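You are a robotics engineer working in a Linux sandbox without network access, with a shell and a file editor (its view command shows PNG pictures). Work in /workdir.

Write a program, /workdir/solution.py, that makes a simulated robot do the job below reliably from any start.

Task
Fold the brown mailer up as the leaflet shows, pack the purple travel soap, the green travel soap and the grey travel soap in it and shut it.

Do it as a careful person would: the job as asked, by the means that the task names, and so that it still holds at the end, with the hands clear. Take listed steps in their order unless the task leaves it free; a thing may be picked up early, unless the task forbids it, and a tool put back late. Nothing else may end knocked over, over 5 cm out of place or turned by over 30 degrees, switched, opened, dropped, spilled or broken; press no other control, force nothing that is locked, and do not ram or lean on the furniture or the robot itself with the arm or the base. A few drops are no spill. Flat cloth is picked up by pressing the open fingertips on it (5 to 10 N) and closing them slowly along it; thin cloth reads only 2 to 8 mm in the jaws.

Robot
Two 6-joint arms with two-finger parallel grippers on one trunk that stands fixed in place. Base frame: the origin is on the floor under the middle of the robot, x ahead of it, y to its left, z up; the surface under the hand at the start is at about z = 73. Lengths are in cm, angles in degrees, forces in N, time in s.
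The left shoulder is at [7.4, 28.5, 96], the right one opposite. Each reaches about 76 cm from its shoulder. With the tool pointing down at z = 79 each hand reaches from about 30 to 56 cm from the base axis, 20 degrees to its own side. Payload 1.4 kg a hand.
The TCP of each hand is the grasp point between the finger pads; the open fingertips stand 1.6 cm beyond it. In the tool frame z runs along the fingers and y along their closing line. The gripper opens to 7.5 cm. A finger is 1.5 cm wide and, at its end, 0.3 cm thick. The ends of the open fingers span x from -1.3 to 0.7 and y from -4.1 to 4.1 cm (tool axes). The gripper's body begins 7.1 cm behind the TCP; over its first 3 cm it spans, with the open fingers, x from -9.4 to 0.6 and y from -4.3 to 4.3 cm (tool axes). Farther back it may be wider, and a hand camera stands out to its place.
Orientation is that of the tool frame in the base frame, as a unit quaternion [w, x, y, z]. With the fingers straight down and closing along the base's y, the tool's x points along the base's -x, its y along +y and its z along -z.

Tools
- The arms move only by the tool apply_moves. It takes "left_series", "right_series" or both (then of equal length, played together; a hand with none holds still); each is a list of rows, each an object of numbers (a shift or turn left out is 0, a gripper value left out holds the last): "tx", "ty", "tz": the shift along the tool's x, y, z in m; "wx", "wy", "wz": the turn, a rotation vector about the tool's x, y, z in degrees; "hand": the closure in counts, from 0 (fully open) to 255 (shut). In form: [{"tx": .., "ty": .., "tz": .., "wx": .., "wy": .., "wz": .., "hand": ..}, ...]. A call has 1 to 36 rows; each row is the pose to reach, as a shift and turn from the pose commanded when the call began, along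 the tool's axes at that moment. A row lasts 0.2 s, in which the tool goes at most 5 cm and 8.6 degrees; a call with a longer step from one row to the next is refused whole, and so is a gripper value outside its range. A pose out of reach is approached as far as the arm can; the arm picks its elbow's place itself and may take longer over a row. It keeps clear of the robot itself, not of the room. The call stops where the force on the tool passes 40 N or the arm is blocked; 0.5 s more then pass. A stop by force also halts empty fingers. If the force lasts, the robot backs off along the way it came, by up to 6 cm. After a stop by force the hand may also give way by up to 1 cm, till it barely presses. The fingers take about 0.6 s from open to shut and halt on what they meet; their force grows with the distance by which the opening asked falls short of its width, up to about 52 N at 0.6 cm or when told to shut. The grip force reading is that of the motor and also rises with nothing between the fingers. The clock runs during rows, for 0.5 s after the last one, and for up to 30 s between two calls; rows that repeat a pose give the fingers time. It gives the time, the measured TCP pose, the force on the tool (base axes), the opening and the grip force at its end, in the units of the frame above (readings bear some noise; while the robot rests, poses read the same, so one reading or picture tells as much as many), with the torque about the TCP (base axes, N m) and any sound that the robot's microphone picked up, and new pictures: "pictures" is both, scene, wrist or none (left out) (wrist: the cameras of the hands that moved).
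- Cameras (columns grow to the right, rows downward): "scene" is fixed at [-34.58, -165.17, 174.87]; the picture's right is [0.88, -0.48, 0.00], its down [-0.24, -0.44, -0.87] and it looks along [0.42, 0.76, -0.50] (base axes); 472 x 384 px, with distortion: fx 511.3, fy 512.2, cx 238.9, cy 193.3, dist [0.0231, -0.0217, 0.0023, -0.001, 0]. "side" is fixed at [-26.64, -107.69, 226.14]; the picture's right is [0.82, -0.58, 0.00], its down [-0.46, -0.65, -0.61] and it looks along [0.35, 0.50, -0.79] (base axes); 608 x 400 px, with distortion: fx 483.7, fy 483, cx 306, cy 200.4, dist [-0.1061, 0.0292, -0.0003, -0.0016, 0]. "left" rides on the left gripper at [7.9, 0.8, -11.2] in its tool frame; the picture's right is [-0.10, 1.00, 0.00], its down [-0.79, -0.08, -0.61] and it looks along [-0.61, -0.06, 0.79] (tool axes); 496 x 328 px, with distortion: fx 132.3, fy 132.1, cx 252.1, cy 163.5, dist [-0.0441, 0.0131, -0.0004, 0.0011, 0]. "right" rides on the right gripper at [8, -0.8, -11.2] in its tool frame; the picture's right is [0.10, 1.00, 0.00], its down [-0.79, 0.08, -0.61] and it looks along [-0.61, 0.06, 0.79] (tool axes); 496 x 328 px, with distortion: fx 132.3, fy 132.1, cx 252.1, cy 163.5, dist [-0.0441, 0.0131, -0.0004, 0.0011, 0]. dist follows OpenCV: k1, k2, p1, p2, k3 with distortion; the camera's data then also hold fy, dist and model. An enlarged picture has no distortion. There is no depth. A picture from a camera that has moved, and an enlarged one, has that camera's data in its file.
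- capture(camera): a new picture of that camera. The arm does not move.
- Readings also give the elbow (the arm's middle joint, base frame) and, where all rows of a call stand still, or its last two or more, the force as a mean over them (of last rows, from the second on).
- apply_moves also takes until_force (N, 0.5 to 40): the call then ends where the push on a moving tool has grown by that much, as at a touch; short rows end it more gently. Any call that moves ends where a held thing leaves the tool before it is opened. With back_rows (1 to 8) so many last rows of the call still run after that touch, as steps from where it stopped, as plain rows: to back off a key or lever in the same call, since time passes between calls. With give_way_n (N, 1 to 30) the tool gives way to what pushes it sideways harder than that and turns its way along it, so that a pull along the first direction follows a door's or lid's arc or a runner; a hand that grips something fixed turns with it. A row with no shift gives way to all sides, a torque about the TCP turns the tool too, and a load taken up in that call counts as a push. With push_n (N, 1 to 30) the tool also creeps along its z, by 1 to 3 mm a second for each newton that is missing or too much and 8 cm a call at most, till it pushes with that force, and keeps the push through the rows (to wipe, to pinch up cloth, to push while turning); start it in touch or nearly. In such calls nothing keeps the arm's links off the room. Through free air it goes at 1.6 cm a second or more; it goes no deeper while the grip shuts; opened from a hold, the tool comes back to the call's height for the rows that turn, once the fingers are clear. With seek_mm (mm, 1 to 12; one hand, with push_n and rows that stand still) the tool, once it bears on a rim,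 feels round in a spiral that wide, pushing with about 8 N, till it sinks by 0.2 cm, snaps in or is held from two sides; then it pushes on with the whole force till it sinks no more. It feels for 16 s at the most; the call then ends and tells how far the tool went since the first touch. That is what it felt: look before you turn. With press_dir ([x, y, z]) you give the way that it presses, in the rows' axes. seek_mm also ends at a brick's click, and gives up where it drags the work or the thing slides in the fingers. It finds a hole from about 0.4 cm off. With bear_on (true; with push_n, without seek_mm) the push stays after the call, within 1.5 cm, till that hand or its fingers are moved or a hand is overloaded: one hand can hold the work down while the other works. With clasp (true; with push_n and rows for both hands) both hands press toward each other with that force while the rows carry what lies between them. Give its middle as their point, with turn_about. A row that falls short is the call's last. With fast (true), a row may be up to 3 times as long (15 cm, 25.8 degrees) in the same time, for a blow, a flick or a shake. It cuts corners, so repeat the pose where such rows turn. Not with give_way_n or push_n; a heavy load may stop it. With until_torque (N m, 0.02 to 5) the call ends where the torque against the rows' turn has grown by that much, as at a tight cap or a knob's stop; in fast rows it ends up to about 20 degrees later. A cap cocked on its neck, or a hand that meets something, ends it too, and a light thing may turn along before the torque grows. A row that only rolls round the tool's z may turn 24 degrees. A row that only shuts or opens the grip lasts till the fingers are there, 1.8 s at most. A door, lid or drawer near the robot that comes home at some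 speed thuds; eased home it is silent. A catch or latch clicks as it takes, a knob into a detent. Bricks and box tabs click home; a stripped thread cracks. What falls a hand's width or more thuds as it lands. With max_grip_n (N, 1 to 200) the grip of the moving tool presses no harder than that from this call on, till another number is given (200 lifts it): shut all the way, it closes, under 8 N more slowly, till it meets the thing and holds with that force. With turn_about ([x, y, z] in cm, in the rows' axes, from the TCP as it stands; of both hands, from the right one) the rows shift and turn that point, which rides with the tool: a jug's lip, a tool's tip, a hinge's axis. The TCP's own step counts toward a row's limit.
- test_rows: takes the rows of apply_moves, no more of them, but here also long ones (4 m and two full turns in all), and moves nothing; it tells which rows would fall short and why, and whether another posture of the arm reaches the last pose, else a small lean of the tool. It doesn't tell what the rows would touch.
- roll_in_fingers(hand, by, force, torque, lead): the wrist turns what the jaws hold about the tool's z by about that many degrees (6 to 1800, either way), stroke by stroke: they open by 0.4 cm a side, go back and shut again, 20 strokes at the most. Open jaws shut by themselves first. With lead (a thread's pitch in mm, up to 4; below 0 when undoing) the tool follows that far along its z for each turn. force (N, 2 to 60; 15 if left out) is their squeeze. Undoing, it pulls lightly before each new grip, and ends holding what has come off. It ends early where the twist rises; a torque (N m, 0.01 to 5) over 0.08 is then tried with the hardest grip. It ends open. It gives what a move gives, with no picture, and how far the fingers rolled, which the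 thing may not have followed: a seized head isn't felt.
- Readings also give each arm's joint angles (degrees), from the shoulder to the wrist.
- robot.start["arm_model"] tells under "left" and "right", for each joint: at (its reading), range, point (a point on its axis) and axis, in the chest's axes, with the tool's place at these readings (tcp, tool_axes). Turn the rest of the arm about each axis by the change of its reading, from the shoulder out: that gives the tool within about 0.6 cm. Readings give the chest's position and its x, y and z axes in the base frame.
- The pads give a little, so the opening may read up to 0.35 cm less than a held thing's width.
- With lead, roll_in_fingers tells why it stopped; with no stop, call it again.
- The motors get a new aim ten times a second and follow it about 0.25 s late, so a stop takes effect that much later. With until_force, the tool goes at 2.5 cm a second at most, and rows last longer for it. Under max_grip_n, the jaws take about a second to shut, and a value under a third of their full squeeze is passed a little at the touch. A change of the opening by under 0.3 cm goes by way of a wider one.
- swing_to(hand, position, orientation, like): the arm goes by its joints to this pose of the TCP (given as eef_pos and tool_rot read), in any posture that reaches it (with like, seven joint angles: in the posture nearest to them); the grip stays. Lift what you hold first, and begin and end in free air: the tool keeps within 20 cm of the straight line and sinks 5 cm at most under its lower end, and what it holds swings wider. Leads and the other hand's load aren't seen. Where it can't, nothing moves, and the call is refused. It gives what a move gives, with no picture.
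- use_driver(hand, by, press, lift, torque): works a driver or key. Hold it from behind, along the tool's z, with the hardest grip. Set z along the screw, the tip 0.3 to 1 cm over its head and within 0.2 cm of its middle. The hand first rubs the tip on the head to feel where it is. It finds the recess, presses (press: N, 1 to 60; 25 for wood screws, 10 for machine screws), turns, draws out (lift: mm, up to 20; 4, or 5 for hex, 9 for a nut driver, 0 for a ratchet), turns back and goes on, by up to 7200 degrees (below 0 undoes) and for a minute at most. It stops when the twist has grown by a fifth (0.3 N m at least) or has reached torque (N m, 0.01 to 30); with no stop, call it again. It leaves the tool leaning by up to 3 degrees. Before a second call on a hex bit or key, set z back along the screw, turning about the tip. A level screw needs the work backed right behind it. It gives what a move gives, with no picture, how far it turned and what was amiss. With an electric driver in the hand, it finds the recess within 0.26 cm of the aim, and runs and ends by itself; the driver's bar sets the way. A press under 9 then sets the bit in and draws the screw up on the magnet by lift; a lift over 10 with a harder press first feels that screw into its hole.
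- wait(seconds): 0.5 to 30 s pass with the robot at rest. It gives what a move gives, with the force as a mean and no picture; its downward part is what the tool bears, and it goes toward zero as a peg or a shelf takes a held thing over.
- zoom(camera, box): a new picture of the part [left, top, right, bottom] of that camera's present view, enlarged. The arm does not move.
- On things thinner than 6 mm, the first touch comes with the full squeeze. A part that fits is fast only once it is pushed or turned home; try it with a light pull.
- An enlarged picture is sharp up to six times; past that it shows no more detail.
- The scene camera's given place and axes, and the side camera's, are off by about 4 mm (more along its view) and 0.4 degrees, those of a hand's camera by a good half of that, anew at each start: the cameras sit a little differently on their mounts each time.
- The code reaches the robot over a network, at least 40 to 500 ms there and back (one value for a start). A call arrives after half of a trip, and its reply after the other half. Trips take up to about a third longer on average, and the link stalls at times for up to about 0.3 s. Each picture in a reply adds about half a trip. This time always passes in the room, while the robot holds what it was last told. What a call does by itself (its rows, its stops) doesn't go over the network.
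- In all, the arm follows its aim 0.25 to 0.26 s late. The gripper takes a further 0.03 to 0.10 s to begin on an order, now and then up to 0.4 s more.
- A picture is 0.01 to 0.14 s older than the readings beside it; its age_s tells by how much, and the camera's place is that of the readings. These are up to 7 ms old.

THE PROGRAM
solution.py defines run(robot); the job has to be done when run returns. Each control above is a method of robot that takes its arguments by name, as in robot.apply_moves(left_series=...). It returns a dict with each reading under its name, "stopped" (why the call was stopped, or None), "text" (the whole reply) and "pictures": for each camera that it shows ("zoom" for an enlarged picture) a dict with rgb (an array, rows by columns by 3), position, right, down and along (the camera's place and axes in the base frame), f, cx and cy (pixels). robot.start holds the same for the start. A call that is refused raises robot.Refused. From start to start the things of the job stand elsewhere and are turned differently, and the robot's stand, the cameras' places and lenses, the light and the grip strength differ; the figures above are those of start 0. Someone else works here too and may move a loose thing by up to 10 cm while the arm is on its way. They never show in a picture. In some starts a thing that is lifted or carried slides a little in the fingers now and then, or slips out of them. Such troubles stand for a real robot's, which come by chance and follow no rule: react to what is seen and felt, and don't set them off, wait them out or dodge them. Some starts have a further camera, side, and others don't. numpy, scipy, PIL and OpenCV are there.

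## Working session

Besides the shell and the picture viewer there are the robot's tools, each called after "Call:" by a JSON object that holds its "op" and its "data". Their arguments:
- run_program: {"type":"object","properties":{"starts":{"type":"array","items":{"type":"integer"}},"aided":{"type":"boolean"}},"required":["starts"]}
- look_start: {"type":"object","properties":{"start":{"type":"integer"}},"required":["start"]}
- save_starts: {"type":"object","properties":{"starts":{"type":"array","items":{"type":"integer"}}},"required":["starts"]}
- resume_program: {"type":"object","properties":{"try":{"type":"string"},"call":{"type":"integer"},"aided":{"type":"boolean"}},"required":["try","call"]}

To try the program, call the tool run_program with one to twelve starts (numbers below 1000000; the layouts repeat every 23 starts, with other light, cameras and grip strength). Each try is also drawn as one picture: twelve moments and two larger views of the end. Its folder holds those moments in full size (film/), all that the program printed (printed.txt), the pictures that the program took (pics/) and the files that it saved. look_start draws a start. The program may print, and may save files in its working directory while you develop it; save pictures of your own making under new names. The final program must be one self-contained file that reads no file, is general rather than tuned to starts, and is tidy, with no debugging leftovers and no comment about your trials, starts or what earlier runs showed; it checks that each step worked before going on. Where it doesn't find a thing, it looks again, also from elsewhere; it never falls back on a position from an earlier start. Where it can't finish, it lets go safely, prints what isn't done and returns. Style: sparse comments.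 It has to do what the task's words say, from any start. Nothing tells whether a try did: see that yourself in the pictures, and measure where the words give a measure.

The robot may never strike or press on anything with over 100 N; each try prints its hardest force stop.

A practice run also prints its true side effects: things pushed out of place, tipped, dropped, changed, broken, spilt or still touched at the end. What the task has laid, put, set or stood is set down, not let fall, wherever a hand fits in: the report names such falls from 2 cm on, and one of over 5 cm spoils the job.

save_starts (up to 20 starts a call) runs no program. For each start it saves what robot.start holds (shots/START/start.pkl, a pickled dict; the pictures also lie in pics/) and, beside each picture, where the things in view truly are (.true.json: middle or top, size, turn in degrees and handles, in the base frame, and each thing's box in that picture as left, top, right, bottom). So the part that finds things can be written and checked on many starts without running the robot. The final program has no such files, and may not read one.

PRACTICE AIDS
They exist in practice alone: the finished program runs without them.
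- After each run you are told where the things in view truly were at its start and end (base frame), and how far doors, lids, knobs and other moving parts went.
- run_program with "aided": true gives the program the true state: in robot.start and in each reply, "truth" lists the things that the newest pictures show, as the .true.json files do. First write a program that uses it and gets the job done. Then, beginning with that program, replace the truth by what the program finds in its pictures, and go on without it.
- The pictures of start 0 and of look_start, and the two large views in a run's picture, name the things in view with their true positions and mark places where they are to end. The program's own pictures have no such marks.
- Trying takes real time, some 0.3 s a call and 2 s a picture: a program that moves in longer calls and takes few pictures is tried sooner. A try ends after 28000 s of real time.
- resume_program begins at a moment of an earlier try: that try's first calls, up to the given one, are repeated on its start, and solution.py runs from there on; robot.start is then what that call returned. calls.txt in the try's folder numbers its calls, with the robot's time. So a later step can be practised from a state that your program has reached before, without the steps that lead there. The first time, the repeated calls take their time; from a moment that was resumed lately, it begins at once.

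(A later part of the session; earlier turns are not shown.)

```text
truly, parts that move: brown mailer right front ear turns from 90 (shut) to 0 (open) degrees: -0 at the start, -16.2 to 150.5 on the way, 89.5 at the end; brown mailer right outer wall turns from 90 (shut) to 0 (open) degrees: -0 at the start, -0 to 90.3 on the way, 89.6 at the end; brown mailer right wall top turns from 90 (shut) to 0 (open) degrees: 0 at the start, -0.1 to 99.3 on the way, 92.5 at the end; brown mailer left front ear turns from 90 (shut) to 0 (open) degrees: -0 at the start, -16.2 to 161.7 on the way, 89.5 at the end; brown mailer right inner wall turns from 90 (shut) to 0 (open) degrees: 0 at the start, -0.1 to 103.7 on the way, 86.9 at the end; brown mailer front wall turns from 90 (shut) to 0 (open) degrees: -0 at the start, -0 to 142.5 on the way, 89.2 at the end; brown mailer right back ear turns from 90 (shut) to 0 (open) degrees: 0 at the start, -4.1 to 147.3 on the way, 89.5 at the end; brown mailer left wall top turns from 90 (shut) to 0 (open) degrees: 0 at the start, -0.1 to 91.8 on the way, 90 at the end
The mailer is folded, packed and shut.

start 182: the program ran to its end; ended at 1021 s after 576 calls; force stops 0; side effects: none; picture: runs/137_start182/film.png
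truly, at the start (base frame, cm): brown mailer middle [51.0, -18.3, 73.1], turned 60.0 degrees; travel soap middle [30.8, 16.0, 73.9], turned 2.0 degrees; brown mailer inside top [50.7, -18.1, 73.3], turned 60.0 degrees; travel soap middle [43.7, 22.2, 73.9], turned 20.0 degrees; travel soap middle [32.6, -41.5, 73.9], turned 131.0 degrees; brown mailer left wall top middle [42.2, -34.0, 73.1], turned to 0.0 degrees (shut 90.0, open 0.0); brown mailer left outer wall middle [44.1, -30.5, 73.1], turned to -0.0 degrees (shut 90.0, open 0.0); brown mailer left inner wall middle [40.2, -37.4, 73.1], turned to 0.0 degrees (shut 90.0, open 0.0); brown mailer left back ear middle [37.2, -24.7, 73.1], turned to 0.0 degrees (shut 90.0, open 0.0); brown mailer tuck flap middle [28.0, -5.3, 73.1], turned to -0.0 degrees (shut 90.0, open 0.0); brown mailer left front ear middle [52.7, -33.5, 73.1], turned to -0.0 degrees (shut 90.0, open 0.0); brown mailer right lid wing middle [41.4, 0.8, 73.1], turned to 0.0 degrees (shut 90.0, open 0.0); brown mailer left lid wing middle [29.6, -19.9, 73.1], turned to 0.0 degrees (shut 90.0, open 0.0); brown mailer lid middle [35.4, -9.5, 73.1], turned to -0.0 degrees (shut 90.0, open 0.0); brown mailer back wall middle [43.2, -13.9, 73.1], turned to -0.0 degrees (shut 90.0, open 0.0); brown mailer front wall middle [58.9, -22.8, 73.1], turned to -0.0 degrees (shut 90.0, open 0.0)
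truly, at the end (base frame, cm): brown mailer middle [39.8, 0.6, 73.1], turned -92.0 degrees; travel soap middle [40.0, 0.1, 76.0], turned -92.0 degrees; brown mailer inside top [40.2, 0.6, 73.3], turned -92.0 degrees; travel soap middle [40.0, 0.3, 74.2], turned -91.0 degrees; travel soap middle [40.1, 0.8, 77.8], turned -93.0 degrees; brown mailer left wall top middle [40.1, 10.7, 80.4], turned to 91.0 degrees (shut 90.0, open 0.0); brown mailer right wall top middle [39.5, -9.4, 80.4], turned to 92.1 degrees (shut 90.0, open 0.0); brown mailer left front ear middle [37.1, 10.7, 76.7], turned to 89.5 degrees (shut 90.0, open 0.0); brown mailer left outer wall middle [40.2, 11.0, 76.8], turned to 89.6 degrees (shut 90.0, open 0.0); brown mailer left inner wall middle [40.1, 10.3, 76.8], turned to 88.4 degrees (shut 90.0, open 0.0); brown mailer left lid wing middle [40.3, 9.8, 77.5], turned to 91.4 degrees (shut 90.0, open 0.0); brown mailer right front ear middle [36.5, -9.3, 76.7], turned to 89.5 degrees (shut 90.0, open 0.0); brown mailer right outer wall middle [39.5, -9.7, 76.8], turned to 89.6 degrees (shut 90.0, open 0.0); brown mailer left back ear middle [43.1, 10.6, 76.6], turned to 89.5 degrees (shut 90.0, open 0.0); brown mailer right inner wall middle [39.6, -9.0, 76.8], turned to 87.3 degrees (shut 90.0, open 0.0); brown mailer right lid wing middle [39.8, -8.6, 77.5], turned to 89.9 degrees (shut 90.0, open 0.0)
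truly, parts that move: brown mailer left wall top turns from 90 (shut) to 0 (open) degrees: 0 at the start, 0 to 92.4 on the way, 91 at the end; brown mailer left outer wall turns from 90 (shut) to 0 (open) degrees: -0 at the start, -0.1 to 90.3 on the way, 89.6 at the end; brown mailer left inner wall turns from 90 (shut) to 0 (open) degrees: 0 at the start, 0 to 110.7 on the way, 88.4 at the end; brown mailer left back ear turns from 90 (shut) to 0 (open) degrees: 0 at the start, -8.9 to 153.4 on the way, 89.5 at the end; brown mailer tuck flap turns from 90 (shut) to 0 (open) degrees: -0 at the start, -5.6 to 127.4 on the way, 88 at the end; brown mailer left front ear turns from 90 (shut) to 0 (open) degrees: -0 at the start, -17 to 162.3 on the way, 89.5 at the end; brown mailer right lid wing turns from 90 (shut) to 0 (open) degrees: 0 at the start, 0 to 169.1 on the way, 89.9 at the end; brown mailer left lid wing turns from 90 (shut) to 0 (open) degrees: 0 at the start, 0 to 171.9 on the way, 91.4 at the end
The mailer is folded, packed and shut.

start 183: the program ran to its end; ended at 1055 s after 507 calls; force stops 0; side effects: none; picture: runs/137_start183/film.png
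truly, at the start (base frame, cm): brown mailer middle [34.9, -7.8, 73.1], turned -154.0 degrees; travel soap middle [32.5, 23.6, 73.9], turned -159.0 degrees; brown mailer inside top [35.1, -8.2, 73.3], turned -154.0 degrees; travel soap middle [54.9, 36.5, 73.9], turned 106.0 degrees; travel soap middle [29.1, -41.1, 73.9], turned 120.0 degrees; brown mailer back wall middle [38.9, -15.9, 73.1], turned to -0.0 degrees (shut 90.0, open 0.0); brown mailer lid middle [42.9, -23.9, 73.1], turned to -0.0 degrees (shut 90.0, open 0.0); brown mailer right back ear middle [27.8, -21.3, 73.1], turned to 0.0 degrees (shut 90.0, open 0.0); brown mailer right lid wing middle [32.2, -29.1, 73.1], turned to 0.0 degrees (shut 90.0, open 0.0); brown mailer tuck flap middle [46.6, -31.6, 73.1], turned to -0.0 degrees (shut 90.0, open 0.0); brown mailer left back ear middle [50.0, -10.3, 73.1], turned to 0.0 degrees (shut 90.0, open 0.0); brown mailer left lid wing middle [53.5, -18.6, 73.1], turned to 0.0 degrees (shut 90.0, open 0.0); brown mailer right outer wall middle [22.4, -14.0, 73.1], turned to -0.0 degrees (shut 90.0, open 0.0); brown mailer front wall middle [31.0, 0.3, 73.1], turned to -0.0 degrees (shut 90.0, open 0.0); brown mailer right wall top middle [18.8, -15.7, 73.1], turned to -0.0 degrees (shut 90.0, open 0.0); brown mailer left outer wall middle [47.5, -1.6, 73.1], turned to -0.0 degrees (shut 90.0, open 0.0)
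truly, at the end (base frame, cm): brown mailer middle [40.3, 0.5, 73.1], turned -92.0 degrees; travel soap middle [40.8, 0.3, 74.2], turned 89.0 degrees; brown mailer inside top [40.7, 0.5, 73.3], turned -92.0 degrees; travel soap middle [40.8, 0.2, 76.0], turned 88.0 degrees; travel soap middle [40.7, 0.5, 77.8], turned -92.0 degrees; brown mailer left wall top middle [40.7, 10.5, 80.4], turned to 91.1 degrees (shut 90.0, open 0.0); brown mailer left front ear middle [37.6, 10.6, 76.7], turned to 89.5 degrees (shut 90.0, open 0.0); brown mailer right wall top middle [40.0, -9.6, 80.4], turned to 92.2 degrees (shut 90.0, open 0.0); brown mailer left outer wall middle [40.7, 10.8, 76.8], turned to 89.6 degrees (shut 90.0, open 0.0); brown mailer left lid wing middle [40.9, 9.7, 77.5], turned to 89.2 degrees (shut 90.0, open 0.0); brown mailer left inner wall middle [40.6, 10.1, 76.8], turned to 88.3 degrees (shut 90.0, open 0.0); brown mailer right front ear middle [37.0, -9.4, 76.7], turned to 89.5 degrees (shut 90.0, open 0.0); brown mailer left back ear middle [43.6, 10.4, 76.6], turned to 89.5 degrees (shut 90.0, open 0.0); brown mailer right outer wall middle [40.0, -9.9, 76.8], turned to 89.6 degrees (shut 90.0, open 0.0); brown mailer right inner wall middle [40.1, -9.2, 76.8], turned to 87.2 degrees (shut 90.0, open 0.0); brown mailer right lid wing middle [40.3, -8.6, 77.5], turned to 93.4 degrees (shut 90.0, open 0.0)
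truly, parts that move: brown mailer back wall turns from 90 (shut) to 0 (open) degrees: -0 at the start, -0.5 to 141.3 on the way, 90.6 at the end; brown mailer lid turns from 90 (shut) to 0 (open) degrees: -0 at the start, -24.9 to 91.9 on the way, 91.9 at the end; brown mailer right back ear turns from 90 (shut) to 0 (open) degrees: 0 at the start, -12.7 to 147.7 on the way, 89.5 at the end; brown mailer right lid wing turns from 90 (shut) to 0 (open) degrees: 0 at the start, 0 to 169.7 on the way, 93.4 at the end; brown mailer tuck flap turns from 90 (shut) to 0 (open) degrees: -0 at the start, -4.7 to 129.4 on the way, 87.7 at the end; brown mailer left back ear turns from 90 (shut) to 0 (open) degrees: 0 at the start, -12.7 to 153.6 on the way, 89.5 at the end; brown mailer left lid wing turns from 90 (shut) to 0 (open) degrees: 0 at the start, 0 to 168 on the way, 89.2 at the end; brown mailer right outer wall turns from 90 (shut) to 0 (open) degrees: -0 at the start, -0 to 90.3 on the way, 89.6 at the end
The mailer is folded, packed and shut.

start 184: the program ran to its end; ended at 877 s after 516 calls; force stops 0; side effects: none; picture: runs/137_start184/film.png
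truly, at the start (base frame, cm): brown mailer middle [37.0, -14.1, 73.1], turned -120.0 degrees; travel soap middle [26.4, 22.5, 73.9], turned 124.0 degrees; brown mailer inside top [37.3, -14.3, 73.3], turned -120.0 degrees; travel soap middle [52.2, 17.6, 73.9], turned -81.0 degrees; travel soap middle [30.6, -50.7, 73.9], turned 1.0 degrees; brown mailer right back ear middle [38.4, -29.2, 73.1], turned to 0.0 degrees (shut 90.0, open 0.0); brown mailer right outer wall middle [29.9, -26.1, 73.1], turned to -0.0 degrees (shut 90.0, open 0.0); brown mailer left front ear middle [35.5, 1.1, 73.1], turned to -0.0 degrees (shut 90.0, open 0.0); brown mailer right wall top middle [27.9, -29.6, 73.1], turned to 0.0 degrees (shut 90.0, open 0.0); brown mailer back wall middle [44.8, -18.6, 73.1], turned to -0.0 degrees (shut 90.0, open 0.0); brown mailer right inner wall middle [25.9, -33.0, 73.1], turned to 0.0 degrees (shut 90.0, open 0.0); brown mailer right front ear middle [23.0, -20.3, 73.1], turned to -0.0 degrees (shut 90.0, open 0.0); brown mailer right lid wing middle [46.4, -33.3, 73.1], turned to 0.0 degrees (shut 90.0, open 0.0); brown mailer left outer wall middle [44.0, -2.0, 73.1], turned to -0.0 degrees (shut 90.0, open 0.0); brown mailer left wall top middle [46.0, 1.5, 73.1], turned to 0.0 degrees (shut 90.0, open 0.0); brown mailer front wall middle [29.2, -9.5, 73.1], turned to -0.0 degrees (shut 90.0, open 0.0)
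truly, at the end (base frame, cm): brown mailer middle [38.6, 0.7, 73.1], turned -90.0 degrees; travel soap middle [39.1, 0.3, 74.2], turned 90.0 degrees; brown mailer inside top [39.0, 0.7, 73.3], turned -90.0 degrees; travel soap middle [38.9, 0.4, 76.0], turned -91.0 degrees; travel soap middle [39.2, 0.6, 77.8], turned 88.0 degrees; brown mailer left wall top middle [38.7, 10.7, 80.4], turned to 90.4 degrees (shut 90.0, open 0.0); brown mailer right wall top middle [38.5, -9.3, 80.4], turned to 92.1 degrees (shut 90.0, open 0.0); brown mailer left front ear middle [35.6, 10.7, 76.7], turned to 89.5 degrees (shut 90.0, open 0.0); brown mailer left outer wall middle [38.7, 11.0, 76.8], turned to 89.6 degrees (shut 90.0, open 0.0); brown mailer left lid wing middle [38.9, 9.9, 77.5], turned to 89.2 degrees (shut 90.0, open 0.0); brown mailer left inner wall middle [38.7, 10.3, 76.9], turned to 89.0 degrees (shut 90.0, open 0.0); brown mailer right front ear middle [35.5, -9.3, 76.7], turned to 89.5 degrees (shut 90.0, open 0.0); brown mailer right outer wall middle [38.5, -9.7, 76.8], turned to 89.6 degrees (shut 90.0, open 0.0); brown mailer left back ear middle [41.6, 10.7, 76.6], turned to 89.5 degrees (shut 90.0, open 0.0); brown mailer right inner wall middle [38.5, -8.9, 76.8], turned to 87.3 degrees (shut 90.0, open 0.0); brown mailer right lid wing middle [38.8, -8.5, 77.5], turned to 89.8 degrees (shut 90.0, open 0.0)
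truly, parts that move: brown mailer right back ear turns from 90 (shut) to 0 (open) degrees: 0 at the start, -14.9 to 132.4 on the way, 89.5 at the end; brown mailer right outer wall turns from 90 (shut) to 0 (open) degrees: -0 at the start, -0 to 90.3 on the way, 89.6 at the end; brown mailer left front ear turns from 90 (shut) to 0 (open) degrees: -0 at the start, -18.1 to 155 on the way, 89.5 at the end; brown mailer right wall top turns from 90 (shut) to 0 (open) degrees: 0 at the start, -0.1 to 94.4 on the way, 92.1 at the end; brown mailer back wall turns from 90 (shut) to 0 (open) degrees: -0 at the start, -0.5 to 142.3 on the way, 91 at the end; brown mailer right inner wall turns from 90 (shut) to 0 (open) degrees: 0 at the start, -0.1 to 109.6 on the way, 87.3 at the end; brown mailer right front ear turns from 90 (shut) to 0 (open) degrees: -0 at the start, -18.1 to 148.3 on the way, 89.5 at the end; brown mailer right lid wing turns from 90 (shut) to 0 (open) degrees: 0 at the start, 0 to 170.1 on the way, 89.8 at the end
The mailer is folded, packed and shut.

start 185: the program ran to its end; ended at 1045 s after 530 calls; force stops 0; side effects: none; picture: runs/137_start185/film.png
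truly, at the start (base frame, cm): brown mailer middle [44.7, -7.1, 73.1], turned -124.0 degrees; travel soap middle [38.0, 18.4, 73.9], turned 53.0 degrees; brown mailer inside top [45.0, -7.4, 73.3], turned -124.0 degrees; travel soap middle [36.5, 32.5, 73.9], turned -165.0 degrees; travel soap middle [32.0, -52.4, 73.9], turned 110.0 degrees; brown mailer right front ear middle [30.4, -12.5, 73.1], turned to -0.0 degrees (shut 90.0, open 0.0); brown mailer right wall top middle [34.7, -22.1, 73.1], turned to 0.0 degrees (shut 90.0, open 0.0); brown mailer right inner wall middle [32.5, -25.3, 73.1], turned to 0.0 degrees (shut 90.0, open 0.0); brown mailer front wall middle [37.2, -2.1, 73.1], turned to -0.0 degrees (shut 90.0, open 0.0); brown mailer right outer wall middle [36.9, -18.8, 73.1], turned to -0.0 degrees (shut 90.0, open 0.0); brown mailer left front ear middle [44.2, 8.1, 73.1], turned to -0.0 degrees (shut 90.0, open 0.0); brown mailer right back ear middle [45.2, -22.4, 73.1], turned to 0.0 degrees (shut 90.0, open 0.0); brown mailer left outer wall middle [52.5, 4.5, 73.1], turned to -0.0 degrees (shut 90.0, open 0.0); brown mailer back wall middle [52.2, -12.2, 73.1], turned to -0.0 degrees (shut 90.0, open 0.0); brown mailer right lid wing middle [52.9, -27.0, 73.1], turned to 0.0 degrees (shut 90.0, open 0.0); brown mailer left wall top middle [54.7, 7.8, 73.1], turned to 0.0 degrees (shut 90.0, open 0.0)
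truly, at the end (base frame, cm): brown mailer middle [39.1, 0.8, 73.1], turned -91.0 degrees; travel soap middle [39.2, 0.6, 76.0], turned -91.0 degrees; brown mailer inside top [39.5, 0.8, 73.3], turned -91.0 degrees; travel soap middle [39.3, 0.3, 74.2], turned 90.0 degrees; travel soap middle [39.7, 0.5, 77.8], turned -91.0 degrees; brown mailer left wall top middle [39.3, 10.8, 80.4], turned to 90.5 degrees (shut 90.0, open 0.0); brown mailer right wall top middle [38.9, -9.2, 80.4], turned to 92.0 degrees (shut 90.0, open 0.0); brown mailer left front ear middle [36.2, 10.8, 76.7], turned to 89.6 degrees (shut 90.0, open 0.0); brown mailer left outer wall middle [39.3, 11.1, 76.8], turned to 89.6 degrees (shut 90.0, open 0.0); brown mailer right front ear middle [35.9, -9.2, 76.7], turned to 89.5 degrees (shut 90.0, open 0.0); brown mailer right outer wall middle [38.9, -9.6, 76.8], turned to 89.6 degrees (shut 90.0, open 0.0); brown mailer left lid wing middle [39.5, 10.0, 77.5], turned to 89.2 degrees (shut 90.0, open 0.0); brown mailer left inner wall middle [39.3, 10.4, 76.9], turned to 88.9 degrees (shut 90.0, open 0.0); brown mailer right inner wall middle [38.9, -8.8, 76.8], turned to 87.5 degrees (shut 90.0, open 0.0); brown mailer right lid wing middle [39.2, -8.3, 77.5], turned to 91.5 degrees (shut 90.0, open 0.0); brown mailer left back ear middle [42.2, 10.8, 76.6], turned to 89.5 degrees (shut 90.0, open 0.0)
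truly, parts that move: brown mailer right front ear turns from 90 (shut) to 0 (open) degrees: -0 at the start, -18.9 to 147.2 on the way, 89.5 at the end; brown mailer right wall top turns from 90 (shut) to 0 (open) degrees: 0 at the start, -0.1 to 99.4 on the way, 92 at the end; brown mailer right inner wall turns from 90 (shut) to 0 (open) degrees: 0 at the start, 0 to 111.2 on the way, 87.5 at the end; brown mailer front wall turns from 90 (shut) to 0 (open) degrees: -0 at the start, -0 to 143.5 on the way, 89.1 at the end; brown mailer right outer wall turns from 90 (shut) to 0 (open) degrees: -0 at the start, -0 to 90.3 on the way, 89.6 at the end; brown mailer left front ear turns from 90 (shut) to 0 (open) degrees: -0 at the start, -18.9 to 162.6 on the way, 89.6 at the end; brown mailer right back ear turns from 90 (shut) to 0 (open) degrees: 0 at the start, -17.2 to 147.7 on the way, 89.5 at the end; brown mailer left outer wall turns from 90 (shut) to 0 (open) degrees: -0 at the start, -0 to 90.3 on the way, 89.6 at the end
The mailer is folded, packed and shut.

start 186: the program ran to its end; ended at 1016 s after 546 calls; force stops 0; side effects: none; picture: runs/137_start186/film.png
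truly, at the start (base frame, cm): brown mailer middle [44.7, -3.4, 73.1], turned -68.0 degrees; travel soap middle [43.9, 37.7, 73.9], turned 100.0 degrees; brown mailer inside top [45.0, -3.3, 73.3], turned -68.0 degrees; travel soap middle [62.9, 32.3, 73.9], turned -14.0 degrees; travel soap middle [44.5, -38.7, 73.9], turned -51.0 degrees; brown mailer front wall middle [36.3, -6.7, 73.1], turned to -0.0 degrees (shut 90.0, open 0.0); brown mailer right front ear middle [41.0, -18.2, 73.1], turned to -0.0 degrees (shut 90.0, open 0.0); brown mailer left inner wall middle [36.6, 17.0, 73.1], turned to 0.0 degrees (shut 90.0, open 0.0); brown mailer left front ear middle [31.8, 4.8, 73.1], turned to -0.0 degrees (shut 90.0, open 0.0); brown mailer left wall top middle [38.0, 13.3, 73.1], turned to 0.0 degrees (shut 90.0, open 0.0); brown mailer left outer wall middle [39.5, 9.6, 73.1], turned to -0.0 degrees (shut 90.0, open 0.0); brown mailer right outer wall middle [49.8, -16.4, 73.1], turned to -0.0 degrees (shut 90.0, open 0.0); brown mailer right wall top middle [51.3, -20.1, 73.1], turned to 0.0 degrees (shut 90.0, open 0.0); brown mailer left back ear middle [48.4, 11.4, 73.1], turned to 0.0 degrees (shut 90.0, open 0.0); brown mailer back wall middle [53.1, 0.0, 73.1], turned to -0.0 degrees (shut 90.0, open 0.0); brown mailer right inner wall middle [52.8, -23.8, 73.1], turned to 0.0 degrees (shut 90.0, open 0.0)
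truly, at the end (base frame, cm): brown mailer middle [40.3, 0.9, 73.1], turned -92.0 degrees; travel soap middle [40.2, 0.3, 76.0], turned -92.0 degrees; travel soap middle [40.4, 1.0, 77.8], turned 89.0 degrees; brown mailer left wall top middle [40.7, 10.9, 80.5], turned to 90.1 degrees (shut 90.0, open 0.0); brown mailer right wall top middle [39.8, -9.1, 80.4], turned to 92.1 degrees (shut 90.0, open 0.0); brown mailer left outer wall middle [40.7, 11.2, 76.8], turned to 89.6 degrees (shut 90.0, open 0.0); brown mailer right front ear middle [36.8, -9.0, 76.7], turned to 89.5 degrees (shut 90.0, open 0.0); brown mailer right outer wall middle [39.8, -9.5, 76.8], turned to 89.6 degrees (shut 90.0, open 0.0); brown mailer left inner wall middle [40.7, 10.5, 76.9], turned to 89.4 degrees (shut 90.0, open 0.0); brown mailer right lid wing middle [40.1, -8.3, 77.5], turned to 89.9 degrees (shut 90.0, open 0.0); brown mailer lid middle [40.3, 0.9, 80.2], turned to 91.5 degrees (shut 90.0, open 0.0); brown mailer front wall middle [34.8, 1.1, 76.8], turned to 89.2 degrees (shut 90.0, open 0.0); brown mailer tuck flap middle [35.1, 1.1, 76.7], turned to 88.1 degrees (shut 90.0, open 0.0); brown mailer back wall middle [45.6, 0.6, 76.8], turned to 91.0 degrees (shut 90.0, open 0.0)
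truly, parts that move: brown mailer front wall turns from 90 (shut) to 0 (open) degrees: -0 at the start, -0 to 142.6 on the way, 89.2 at the end; brown mailer right front ear turns from 90 (shut) to 0 (open) degrees: -0 at the start, -16.4 to 155.6 on the way, 89.5 at the end; brown mailer left inner wall turns from 90 (shut) to 0 (open) degrees: 0 at the start, -0.1 to 112.3 on the way, 89.4 at the end; brown mailer left front ear turns from 90 (shut) to 0 (open) degrees: -0 at the start, -16.4 to 161.2 on the way, 89.5 at the end; brown mailer left wall top turns from 90 (shut) to 0 (open) degrees: 0 at the start, 0 to 91.8 on the way, 90.1 at the end; brown mailer left outer wall turns from 90 (shut) to 0 (open) degrees: -0 at the start, -0 to 90.3 on the way, 89.6 at the end; brown mailer right outer wall turns from 90 (shut) to 0 (open) degrees: -0 at the start, -0 to 90.3 on the way, 89.6 at the end; brown mailer right wall top turns from 90 (shut) to 0 (open) degrees: 0 at the start, -0.1 to 99.4 on the way, 92.1 at the end
The mailer is folded, packed and shut.

start 187: the program ran to its end; ended at 924 s after 492 calls; force stops 0; side effects: none; picture: runs/137_start187/film.png
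truly, at the start (base frame, cm): brown mailer middle [47.1, -7.4, 73.1], turned -113.0 degrees; travel soap middle [41.1, 27.5, 73.9], turned -109.0 degrees; brown mailer inside top [47.4, -7.6, 73.3], turned -113.0 degrees; travel soap middle [62.4, 40.4, 73.9], turned -146.0 degrees; travel soap middle [47.1, -32.7, 73.9], turned 88.0 degrees; brown mailer right front ear middle [34.0, -15.4, 73.1], turned to -0.0 degrees (shut 90.0, open 0.0); brown mailer front wall middle [38.7, -3.9, 73.1], turned to -0.0 degrees (shut 90.0, open 0.0); brown mailer right outer wall middle [41.6, -20.3, 73.1], turned to -0.0 degrees (shut 90.0, open 0.0); brown mailer right wall top middle [40.1, -24.0, 73.1], turned to 0.0 degrees (shut 90.0, open 0.0); brown mailer right inner wall middle [38.6, -27.6, 73.1], turned to 0.0 degrees (shut 90.0, open 0.0); brown mailer left front ear middle [43.7, 7.5, 73.1], turned to -0.0 degrees (shut 90.0, open 0.0); brown mailer right back ear middle [50.5, -22.3, 73.1], turned to 0.0 degrees (shut 90.0, open 0.0); brown mailer back wall middle [55.4, -10.9, 73.1], turned to -0.0 degrees (shut 90.0, open 0.0); brown mailer left outer wall middle [52.5, 5.5, 73.1], turned to -0.0 degrees (shut 90.0, open 0.0); brown mailer left wall top middle [54.0, 9.2, 73.1], turned to 0.0 degrees (shut 90.0, open 0.0); brown mailer left back ear middle [60.1, 0.6, 73.1], turned to 0.0 degrees (shut 90.0, open 0.0)
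truly, at the end (base frame, cm): brown mailer middle [40.0, 0.6, 73.1], turned -92.0 degrees; travel soap middle [40.5, 0.6, 74.2], turned 88.0 degrees; brown mailer inside top [40.4, 0.6, 73.3], turned -92.0 degrees; travel soap middle [40.4, 0.4, 76.0], turned 88.0 degrees; travel soap middle [40.2, 0.5, 77.8], turned -94.0 degrees; brown mailer left wall top middle [40.4, 10.6, 80.4], turned to 92.3 degrees (shut 90.0, open 0.0); brown mailer right wall top middle [39.6, -9.4, 80.4], turned to 92.8 degrees (shut 90.0, open 0.0); brown mailer left front ear middle [37.3, 10.7, 76.7], turned to 89.5 degrees (shut 90.0, open 0.0); brown mailer left outer wall middle [40.4, 10.9, 76.8], turned to 89.6 degrees (shut 90.0, open 0.0); brown mailer left lid wing middle [40.6, 9.8, 77.5], turned to 89.2 degrees (shut 90.0, open 0.0); brown mailer left inner wall middle [40.3, 10.2, 76.8], turned to 87.2 degrees (shut 90.0, open 0.0); brown mailer right front ear middle [36.5, -9.3, 76.7], turned to 89.5 degrees (shut 90.0, open 0.0); brown mailer right outer wall middle [39.6, -9.8, 76.8], turned to 89.6 degrees (shut 90.0, open 0.0); brown mailer left back ear middle [43.3, 10.5, 76.6], turned to 89.5 degrees (shut 90.0, open 0.0); brown mailer right inner wall middle [39.6, -9.1, 76.8], turned to 86.7 degrees (shut 90.0, open 0.0); brown mailer right lid wing middle [39.9, -8.6, 77.5], turned to 91.3 degrees (shut 90.0, open 0.0)
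truly, parts that move: brown mailer right front ear turns from 90 (shut) to 0 (open) degrees: -0 at the start, -18.9 to 153.7 on the way, 89.5 at the end; brown mailer front wall turns from 90 (shut) to 0 (open) degrees: -0 at the start, -0 to 143.5 on the way, 89.2 at the end; brown mailer right outer wall turns from 90 (shut) to 0 (open) degrees: -0 at the start, -0 to 90.3 on the way, 89.6 at the end; brown mailer right wall top turns from 90 (shut) to 0 (open) degrees: 0 at the start, -0.1 to 99.5 on the way, 92.8 at the end; brown mailer right inner wall turns from 90 (shut) to 0 (open) degrees: 0 at the start, 0 to 107.8 on the way, 86.7 at the end; brown mailer left front ear turns from 90 (shut) to 0 (open) degrees: -0 at the start, -18.9 to 162.2 on the way, 89.5 at the end; brown mailer right back ear turns from 90 (shut) to 0 (open) degrees: 0 at the start, -13.8 to 142.7 on the way, 89.5 at the end; brown mailer back wall turns from 90 (shut) to 0 (open) degrees: -0 at the start, -0.5 to 141.8 on the way, 90.8 at the end
The mailer is folded, packed and shut.

start 188: the program ran to its end; ended at 952 s after 547 calls; force stops 0; side effects: none; picture: runs/137_start188/film.png
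truly, at the start (base frame, cm): brown mailer middle [42.1, 16.4, 73.1], turned -100.0 degrees; travel soap middle [38.0, 44.9, 73.9], turned -6.0 degrees; brown mailer inside top [42.5, 16.4, 73.3], turned -100.0 degrees; travel soap middle [58.0, 42.5, 73.9], turned 116.0 degrees; travel soap middle [48.3, -30.1, 73.9], turned -9.0 degrees; brown mailer left front ear middle [35.6, 30.2, 73.1], turned to -0.0 degrees (shut 90.0, open 0.0); brown mailer left outer wall middle [44.6, 30.2, 73.1], turned to -0.0 degrees (shut 90.0, open 0.0); brown mailer left wall top middle [45.3, 34.1, 73.1], turned to 0.0 degrees (shut 90.0, open 0.0); brown mailer right front ear middle [31.1, 5.8, 73.1], turned to -0.0 degrees (shut 90.0, open 0.0); brown mailer left inner wall middle [46.0, 38.0, 73.1], turned to 0.0 degrees (shut 90.0, open 0.0); brown mailer right inner wall middle [38.2, -5.1, 73.1], turned to 0.0 degrees (shut 90.0, open 0.0); brown mailer right wall top middle [38.9, -1.3, 73.1], turned to 0.0 degrees (shut 90.0, open 0.0); brown mailer right outer wall middle [39.6, 2.7, 73.1], turned to -0.0 degrees (shut 90.0, open 0.0); brown mailer front wall middle [33.2, 18.1, 73.1], turned to -0.0 degrees (shut 90.0, open 0.0); brown mailer left back ear middle [53.1, 27.1, 73.1], turned to 0.0 degrees (shut 90.0, open 0.0); brown mailer right back ear middle [48.7, 2.7, 73.1], turned to 0.0 degrees (shut 90.0, open 0.0)
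truly, at the end (base frame, cm): brown mailer middle [39.8, 0.2, 73.1], turned -93.0 degrees; travel soap middle [40.0, -0.1, 74.2], turned -92.0 degrees; brown mailer inside top [40.2, 0.2, 73.3], turned -93.0 degrees; travel soap middle [39.9, 0.0, 76.0], turned 87.0 degrees; travel soap middle [39.8, 0.3, 77.8], turned 87.0 degrees; brown mailer left wall top middle [40.3, 10.2, 80.4], turned to 91.8 degrees (shut 90.0, open 0.0); brown mailer right wall top middle [39.2, -9.8, 80.4], turned to 91.7 degrees (shut 90.0, open 0.0); brown mailer left front ear middle [37.3, 10.4, 76.7], turned to 89.5 degrees (shut 90.0, open 0.0); brown mailer left outer wall middle [40.4, 10.6, 76.8], turned to 89.6 degrees (shut 90.0, open 0.0); brown mailer left lid wing middle [40.5, 9.4, 77.5], turned to 89.2 degrees (shut 90.0, open 0.0); brown mailer left inner wall middle [40.3, 9.8, 76.8], turned to 87.6 degrees (shut 90.0, open 0.0); brown mailer right front ear middle [36.2, -9.6, 76.7], turned to 89.5 degrees (shut 90.0, open 0.0); brown mailer right outer wall middle [39.2, -10.1, 76.8], turned to 89.6 degrees (shut 90.0, open 0.0); brown mailer right inner wall middle [39.3, -9.4, 76.8], turned to 87.7 degrees (shut 90.0, open 0.0); brown mailer right lid wing middle [39.5, -9.0, 77.5], turned to 89.9 degrees (shut 90.0, open 0.0); brown mailer left back ear middle [43.3, 10.1, 76.6], turned to 89.5 degrees (shut 90.0, open 0.0)
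truly, parts that move: brown mailer left front ear turns from 90 (shut) to 0 (open) degrees: -0 at the start, -19 to 160.3 on the way, 89.5 at the end; brown mailer left outer wall turns from 90 (shut) to 0 (open) degrees: -0 at the start, -0.1 to 90.3 on the way, 89.6 at the end; brown mailer left wall top turns from 90 (shut) to 0 (open) degrees: 0 at the start, 0 to 93.1 on the way, 91.8 at the end; brown mailer right front ear turns from 90 (shut) to 0 (open) degrees: -0 at the start, -19 to 157.4 on the way, 89.5 at the end; brown mailer left inner wall turns from 90 (shut) to 0 (open) degrees: 0 at the start, 0 to 106.6 on the way, 87.6 at the end; brown mailer right inner wall turns from 90 (shut) to 0 (open) degrees: 0 at the start, 0 to 107.4 on the way, 87.7 at the end; brown mailer right wall top turns from 90 (shut) to 0 (open) degrees: 0 at the start, 0 to 99.3 on the way, 91.7 at the end; brown mailer right outer wall turns from 90 (shut) to 0 (open) degrees: -0 at the start, -0 to 90.3 on the way, 89.6 at the end
The mailer is folded, packed and shut.

start 189: the program ran to its end; ended at 971 s after 505 calls; force stops 0; side effects: none; picture: runs/137_start189/film.png
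truly, at the start (base frame, cm): brown mailer middle [42.7, -13.4, 73.1], turned -103.0 degrees; travel soap middle [48.0, 31.2, 73.9], turned 173.0 degrees; brown mailer inside top [43.1, -13.5, 73.3], turned -103.0 degrees; travel soap middle [33.2, 17.8, 73.9], turned 83.0 degrees; travel soap middle [48.5, -58.7, 73.9], turned 58.0 degrees; brown mailer right front ear middle [31.1, -23.3, 73.1], turned to -0.0 degrees (shut 90.0, open 0.0); brown mailer right wall top middle [38.5, -30.9, 73.1], turned to 0.0 degrees (shut 90.0, open 0.0); brown mailer right outer wall middle [39.4, -27.0, 73.1], turned to -0.0 degrees (shut 90.0, open 0.0); brown mailer right inner wall middle [37.6, -34.7, 73.1], turned to 0.0 degrees (shut 90.0, open 0.0); brown mailer right back ear middle [48.5, -27.5, 73.1], turned to 0.0 degrees (shut 90.0, open 0.0); brown mailer front wall middle [33.9, -11.3, 73.1], turned to -0.0 degrees (shut 90.0, open 0.0); brown mailer left front ear middle [36.9, 0.8, 73.1], turned to -0.0 degrees (shut 90.0, open 0.0); brown mailer back wall middle [51.5, -15.5, 73.1], turned to -0.0 degrees (shut 90.0, open 0.0); brown mailer right lid wing middle [57.3, -29.1, 73.1], turned to 0.0 degrees (shut 90.0, open 0.0); brown mailer left outer wall middle [46.0, 0.2, 73.1], turned to -0.0 degrees (shut 90.0, open 0.0); brown mailer left wall top middle [46.9, 4.1, 73.1], turned to 0.0 degrees (shut 90.0, open 0.0)
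truly, at the end (base frame, cm): brown mailer middle [39.7, 1.2, 73.1], turned -91.0 degrees; travel soap middle [39.9, 1.1, 76.0], turned -90.0 degrees; travel soap middle [40.0, 1.6, 77.8], turned 90.0 degrees; brown mailer left wall top middle [39.8, 11.2, 80.4], turned to 91.5 degrees (shut 90.0, open 0.0); brown mailer right wall top middle [39.6, -8.9, 80.4], turned to 91.7 degrees (shut 90.0, open 0.0); brown mailer left outer wall middle [39.8, 11.5, 76.8], turned to 89.6 degrees (shut 90.0, open 0.0); brown mailer right front ear middle [36.5, -8.8, 76.7], turned to 89.5 degrees (shut 90.0, open 0.0); brown mailer right outer wall middle [39.6, -9.2, 76.8], turned to 89.6 degrees (shut 90.0, open 0.0); brown mailer left lid wing middle [40.0, 10.4, 77.5], turned to 89.2 degrees (shut 90.0, open 0.0); brown mailer left inner wall middle [39.8, 10.8, 76.8], turned to 88.0 degrees (shut 90.0, open 0.0); brown mailer right inner wall middle [39.6, -8.5, 76.8], turned to 87.8 degrees (shut 90.0, open 0.0); brown mailer right lid wing middle [39.8, -8.0, 77.5], turned to 90.6 degrees (shut 90.0, open 0.0); brown mailer lid middle [39.7, 1.2, 80.2], turned to 91.6 degrees (shut 90.0, open 0.0); brown mailer front wall middle [34.2, 1.2, 76.8], turned to 88.3 degrees (shut 90.0, open 0.0); brown mailer tuck flap middle [34.6, 1.2, 76.7], turned to 88.0 degrees (shut 90.0, open 0.0); brown mailer back wall middle [45.0, 1.1, 76.8], turned to 90.9 degrees (shut 90.0, open 0.0)
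truly, parts that move: brown mailer right front ear turns from 90 (shut) to 0 (open) degrees: -0 at the start, -17 to 151.7 on the way, 89.5 at the end; brown mailer right wall top turns from 90 (shut) to 0 (open) degrees: 0 at the start, -0.1 to 99.5 on the way, 91.7 at the end; brown mailer right outer wall turns from 90 (shut) to 0 (open) degrees: -0 at the start, -0 to 90.3 on the way, 89.6 at the end; brown mailer right inner wall turns from 90 (shut) to 0 (open) degrees: 0 at the start, 0 to 109.7 on the way, 87.8 at the end; brown mailer right back ear turns from 90 (shut) to 0 (open) degrees: 0 at the start, -12.1 to 140 on the way, 89.5 at the end; brown mailer front wall turns from 90 (shut) to 0 (open) degrees: -0 at the start, -0 to 142.8 on the way, 88.3 at the end; brown mailer left front ear turns from 90 (shut) to 0 (open) degrees: -0 at the start, -17 to 163.5 on the way, 89.6 at the end; brown mailer back wall turns from 90 (shut) to 0 (open) degrees: -0 at the start, -0.5 to 141 on the way, 90.9 at the end
The mailer is folded, packed and shut.

start 190: the program ran to its end; ended at 965 s after 503 calls; force stops 0; side effects: none; picture: runs/137_start190/film.png
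truly, at the start (base frame, cm): brown mailer middle [31.8, -6.9, 73.1], turned -60.0 degrees; travel soap middle [32.8, 30.8, 73.9], turned -119.0 degrees; brown mailer inside top [32.2, -6.7, 73.3], turned -60.0 degrees; travel soap middle [57.7, 23.6, 73.9], turned 84.0 degrees; travel soap middle [32.2, -39.4, 73.9], turned -110.0 degrees; brown mailer left lid wing middle [41.4, 12.3, 73.1], turned to 0.0 degrees (shut 90.0, open 0.0); brown mailer left back ear middle [33.4, 8.2, 73.1], turned to 0.0 degrees (shut 90.0, open 0.0); brown mailer right front ear middle [30.3, -22.1, 73.1], turned to -0.0 degrees (shut 90.0, open 0.0); brown mailer front wall middle [24.0, -11.4, 73.1], turned to -0.0 degrees (shut 90.0, open 0.0); brown mailer left outer wall middle [24.9, 5.2, 73.1], turned to -0.0 degrees (shut 90.0, open 0.0); brown mailer left wall top middle [22.9, 8.7, 73.1], turned to 0.0 degrees (shut 90.0, open 0.0); brown mailer right outer wall middle [38.8, -19.1, 73.1], turned to -0.0 degrees (shut 90.0, open 0.0); brown mailer left inner wall middle [21.0, 12.1, 73.1], turned to 0.0 degrees (shut 90.0, open 0.0); brown mailer lid middle [47.4, 2.0, 73.1], turned to -0.0 degrees (shut 90.0, open 0.0); brown mailer back wall middle [39.7, -2.4, 73.1], turned to -0.0 degrees (shut 90.0, open 0.0); brown mailer right wall top middle [40.8, -22.5, 73.1], turned to 0.0 degrees (shut 90.0, open 0.0)
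truly, at the end (base frame, cm): brown mailer middle [40.0, 0.8, 73.1], turned -91.0 degrees; travel soap middle [40.3, 0.4, 74.2], turned 90.0 degrees; brown mailer inside top [40.4, 0.7, 73.3], turned -91.0 degrees; travel soap middle [40.5, 0.5, 76.0], turned -90.0 degrees; travel soap middle [40.8, 0.4, 77.8], turned 89.0 degrees; brown mailer left wall top middle [40.2, 10.8, 80.5], turned to 88.1 degrees (shut 90.0, open 0.0); brown mailer right wall top middle [39.8, -9.3, 80.5], turned to 89.2 degrees (shut 90.0, open 0.0); brown mailer left front ear middle [37.2, 10.8, 76.7], turned to 89.5 degrees (shut 90.0, open 0.0); brown mailer left outer wall middle [40.2, 11.1, 76.8], turned to 89.6 degrees (shut 90.0, open 0.0); brown mailer left inner wall middle [40.2, 10.4, 76.9], turned to 91.4 degrees (shut 90.0, open 0.0); brown mailer left lid wing middle [40.4, 10.0, 77.5], turned to 89.2 degrees (shut 90.0, open 0.0); brown mailer right front ear middle [36.8, -9.2, 76.7], turned to 89.5 degrees (shut 90.0, open 0.0); brown mailer right outer wall middle [39.8, -9.6, 76.8], turned to 89.6 degrees (shut 90.0, open 0.0); brown mailer right inner wall middle [39.9, -8.9, 76.9], turned to 90.3 degrees (shut 90.0, open 0.0); brown mailer right lid wing middle [40.1, -8.4, 77.5], turned to 91.7 degrees (shut 90.0, open 0.0); brown mailer left back ear middle [43.2, 10.7, 76.6], turned to 89.5 degrees (shut 90.0, open 0.0)
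truly, parts that move: brown mailer left lid wing turns from 90 (shut) to 0 (open) degrees: 0 at the start, -3.7 to 171.5 on the way, 89.2 at the end; brown mailer left back ear turns from 90 (shut) to 0 (open) degrees: 0 at the start, -9.1 to 140.4 on the way, 89.5 at the end; brown mailer right front ear turns from 90 (shut) to 0 (open) degrees: -0 at the start, -12.6 to 151.9 on the way, 89.5 at the end; brown mailer front wall turns from 90 (shut) to 0 (open) degrees: -0 at the start, -0 to 141.2 on the way, 89.2 at the end; brown mailer left outer wall turns from 90 (shut) to 0 (open) degrees: -0 at the start, -0 to 90.3 on the way, 89.6 at the end; brown mailer left wall top turns from 90 (shut) to 0 (open) degrees: 0 at the start, 0 to 89.5 on the way, 88.1 at the end; brown mailer right outer wall turns from 90 (shut) to 0 (open) degrees: -0 at the start, -0.1 to 90.3 on the way, 89.6 at the end; brown mailer left inner wall turns from 90 (shut) to 0 (open) degrees: 0 at the start, 0 to 116 on the way, 91.4 at the end
The mailer is folded, packed and shut.
```

```bash
cd /workdir; for s in 179 180 181 182 183 184 185 186 187 188 189 190; do echo "== $s"; cat runs/137_start$s/printed.txt; done; ls runs/137_start186/ runs/137_start186/film
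```

```text
== 179
The mailer is folded, packed and shut.
== 180
The mailer is folded, packed and shut.
== 181
The mailer is folded, packed and shut.
== 182
The mailer is folded, packed and shut.
== 183
The mailer is folded, packed and shut.
== 184
The mailer is folded, packed and shut.
== 185
The mailer is folded, packed and shut.
== 186
The mailer is folded, packed and shut.
== 187
The mailer is folded, packed and shut.
== 188
The mailer is folded, packed and shut.
== 189
The mailer is folded, packed and shut.
== 190
The mailer is folded, packed and shut.
runs/137_start186/:
calls.txt
film
film.png
pics
printed.txt
solution.py

runs/137_start186/film:
00_0s.png
01_39s.png
02_86s.png
03_110s.png
04_167s.png
05_233s.png
06_341s.png
07_482s.png
08_668s.png
09_750s.png
10_882s.png
11_1016s.png
```

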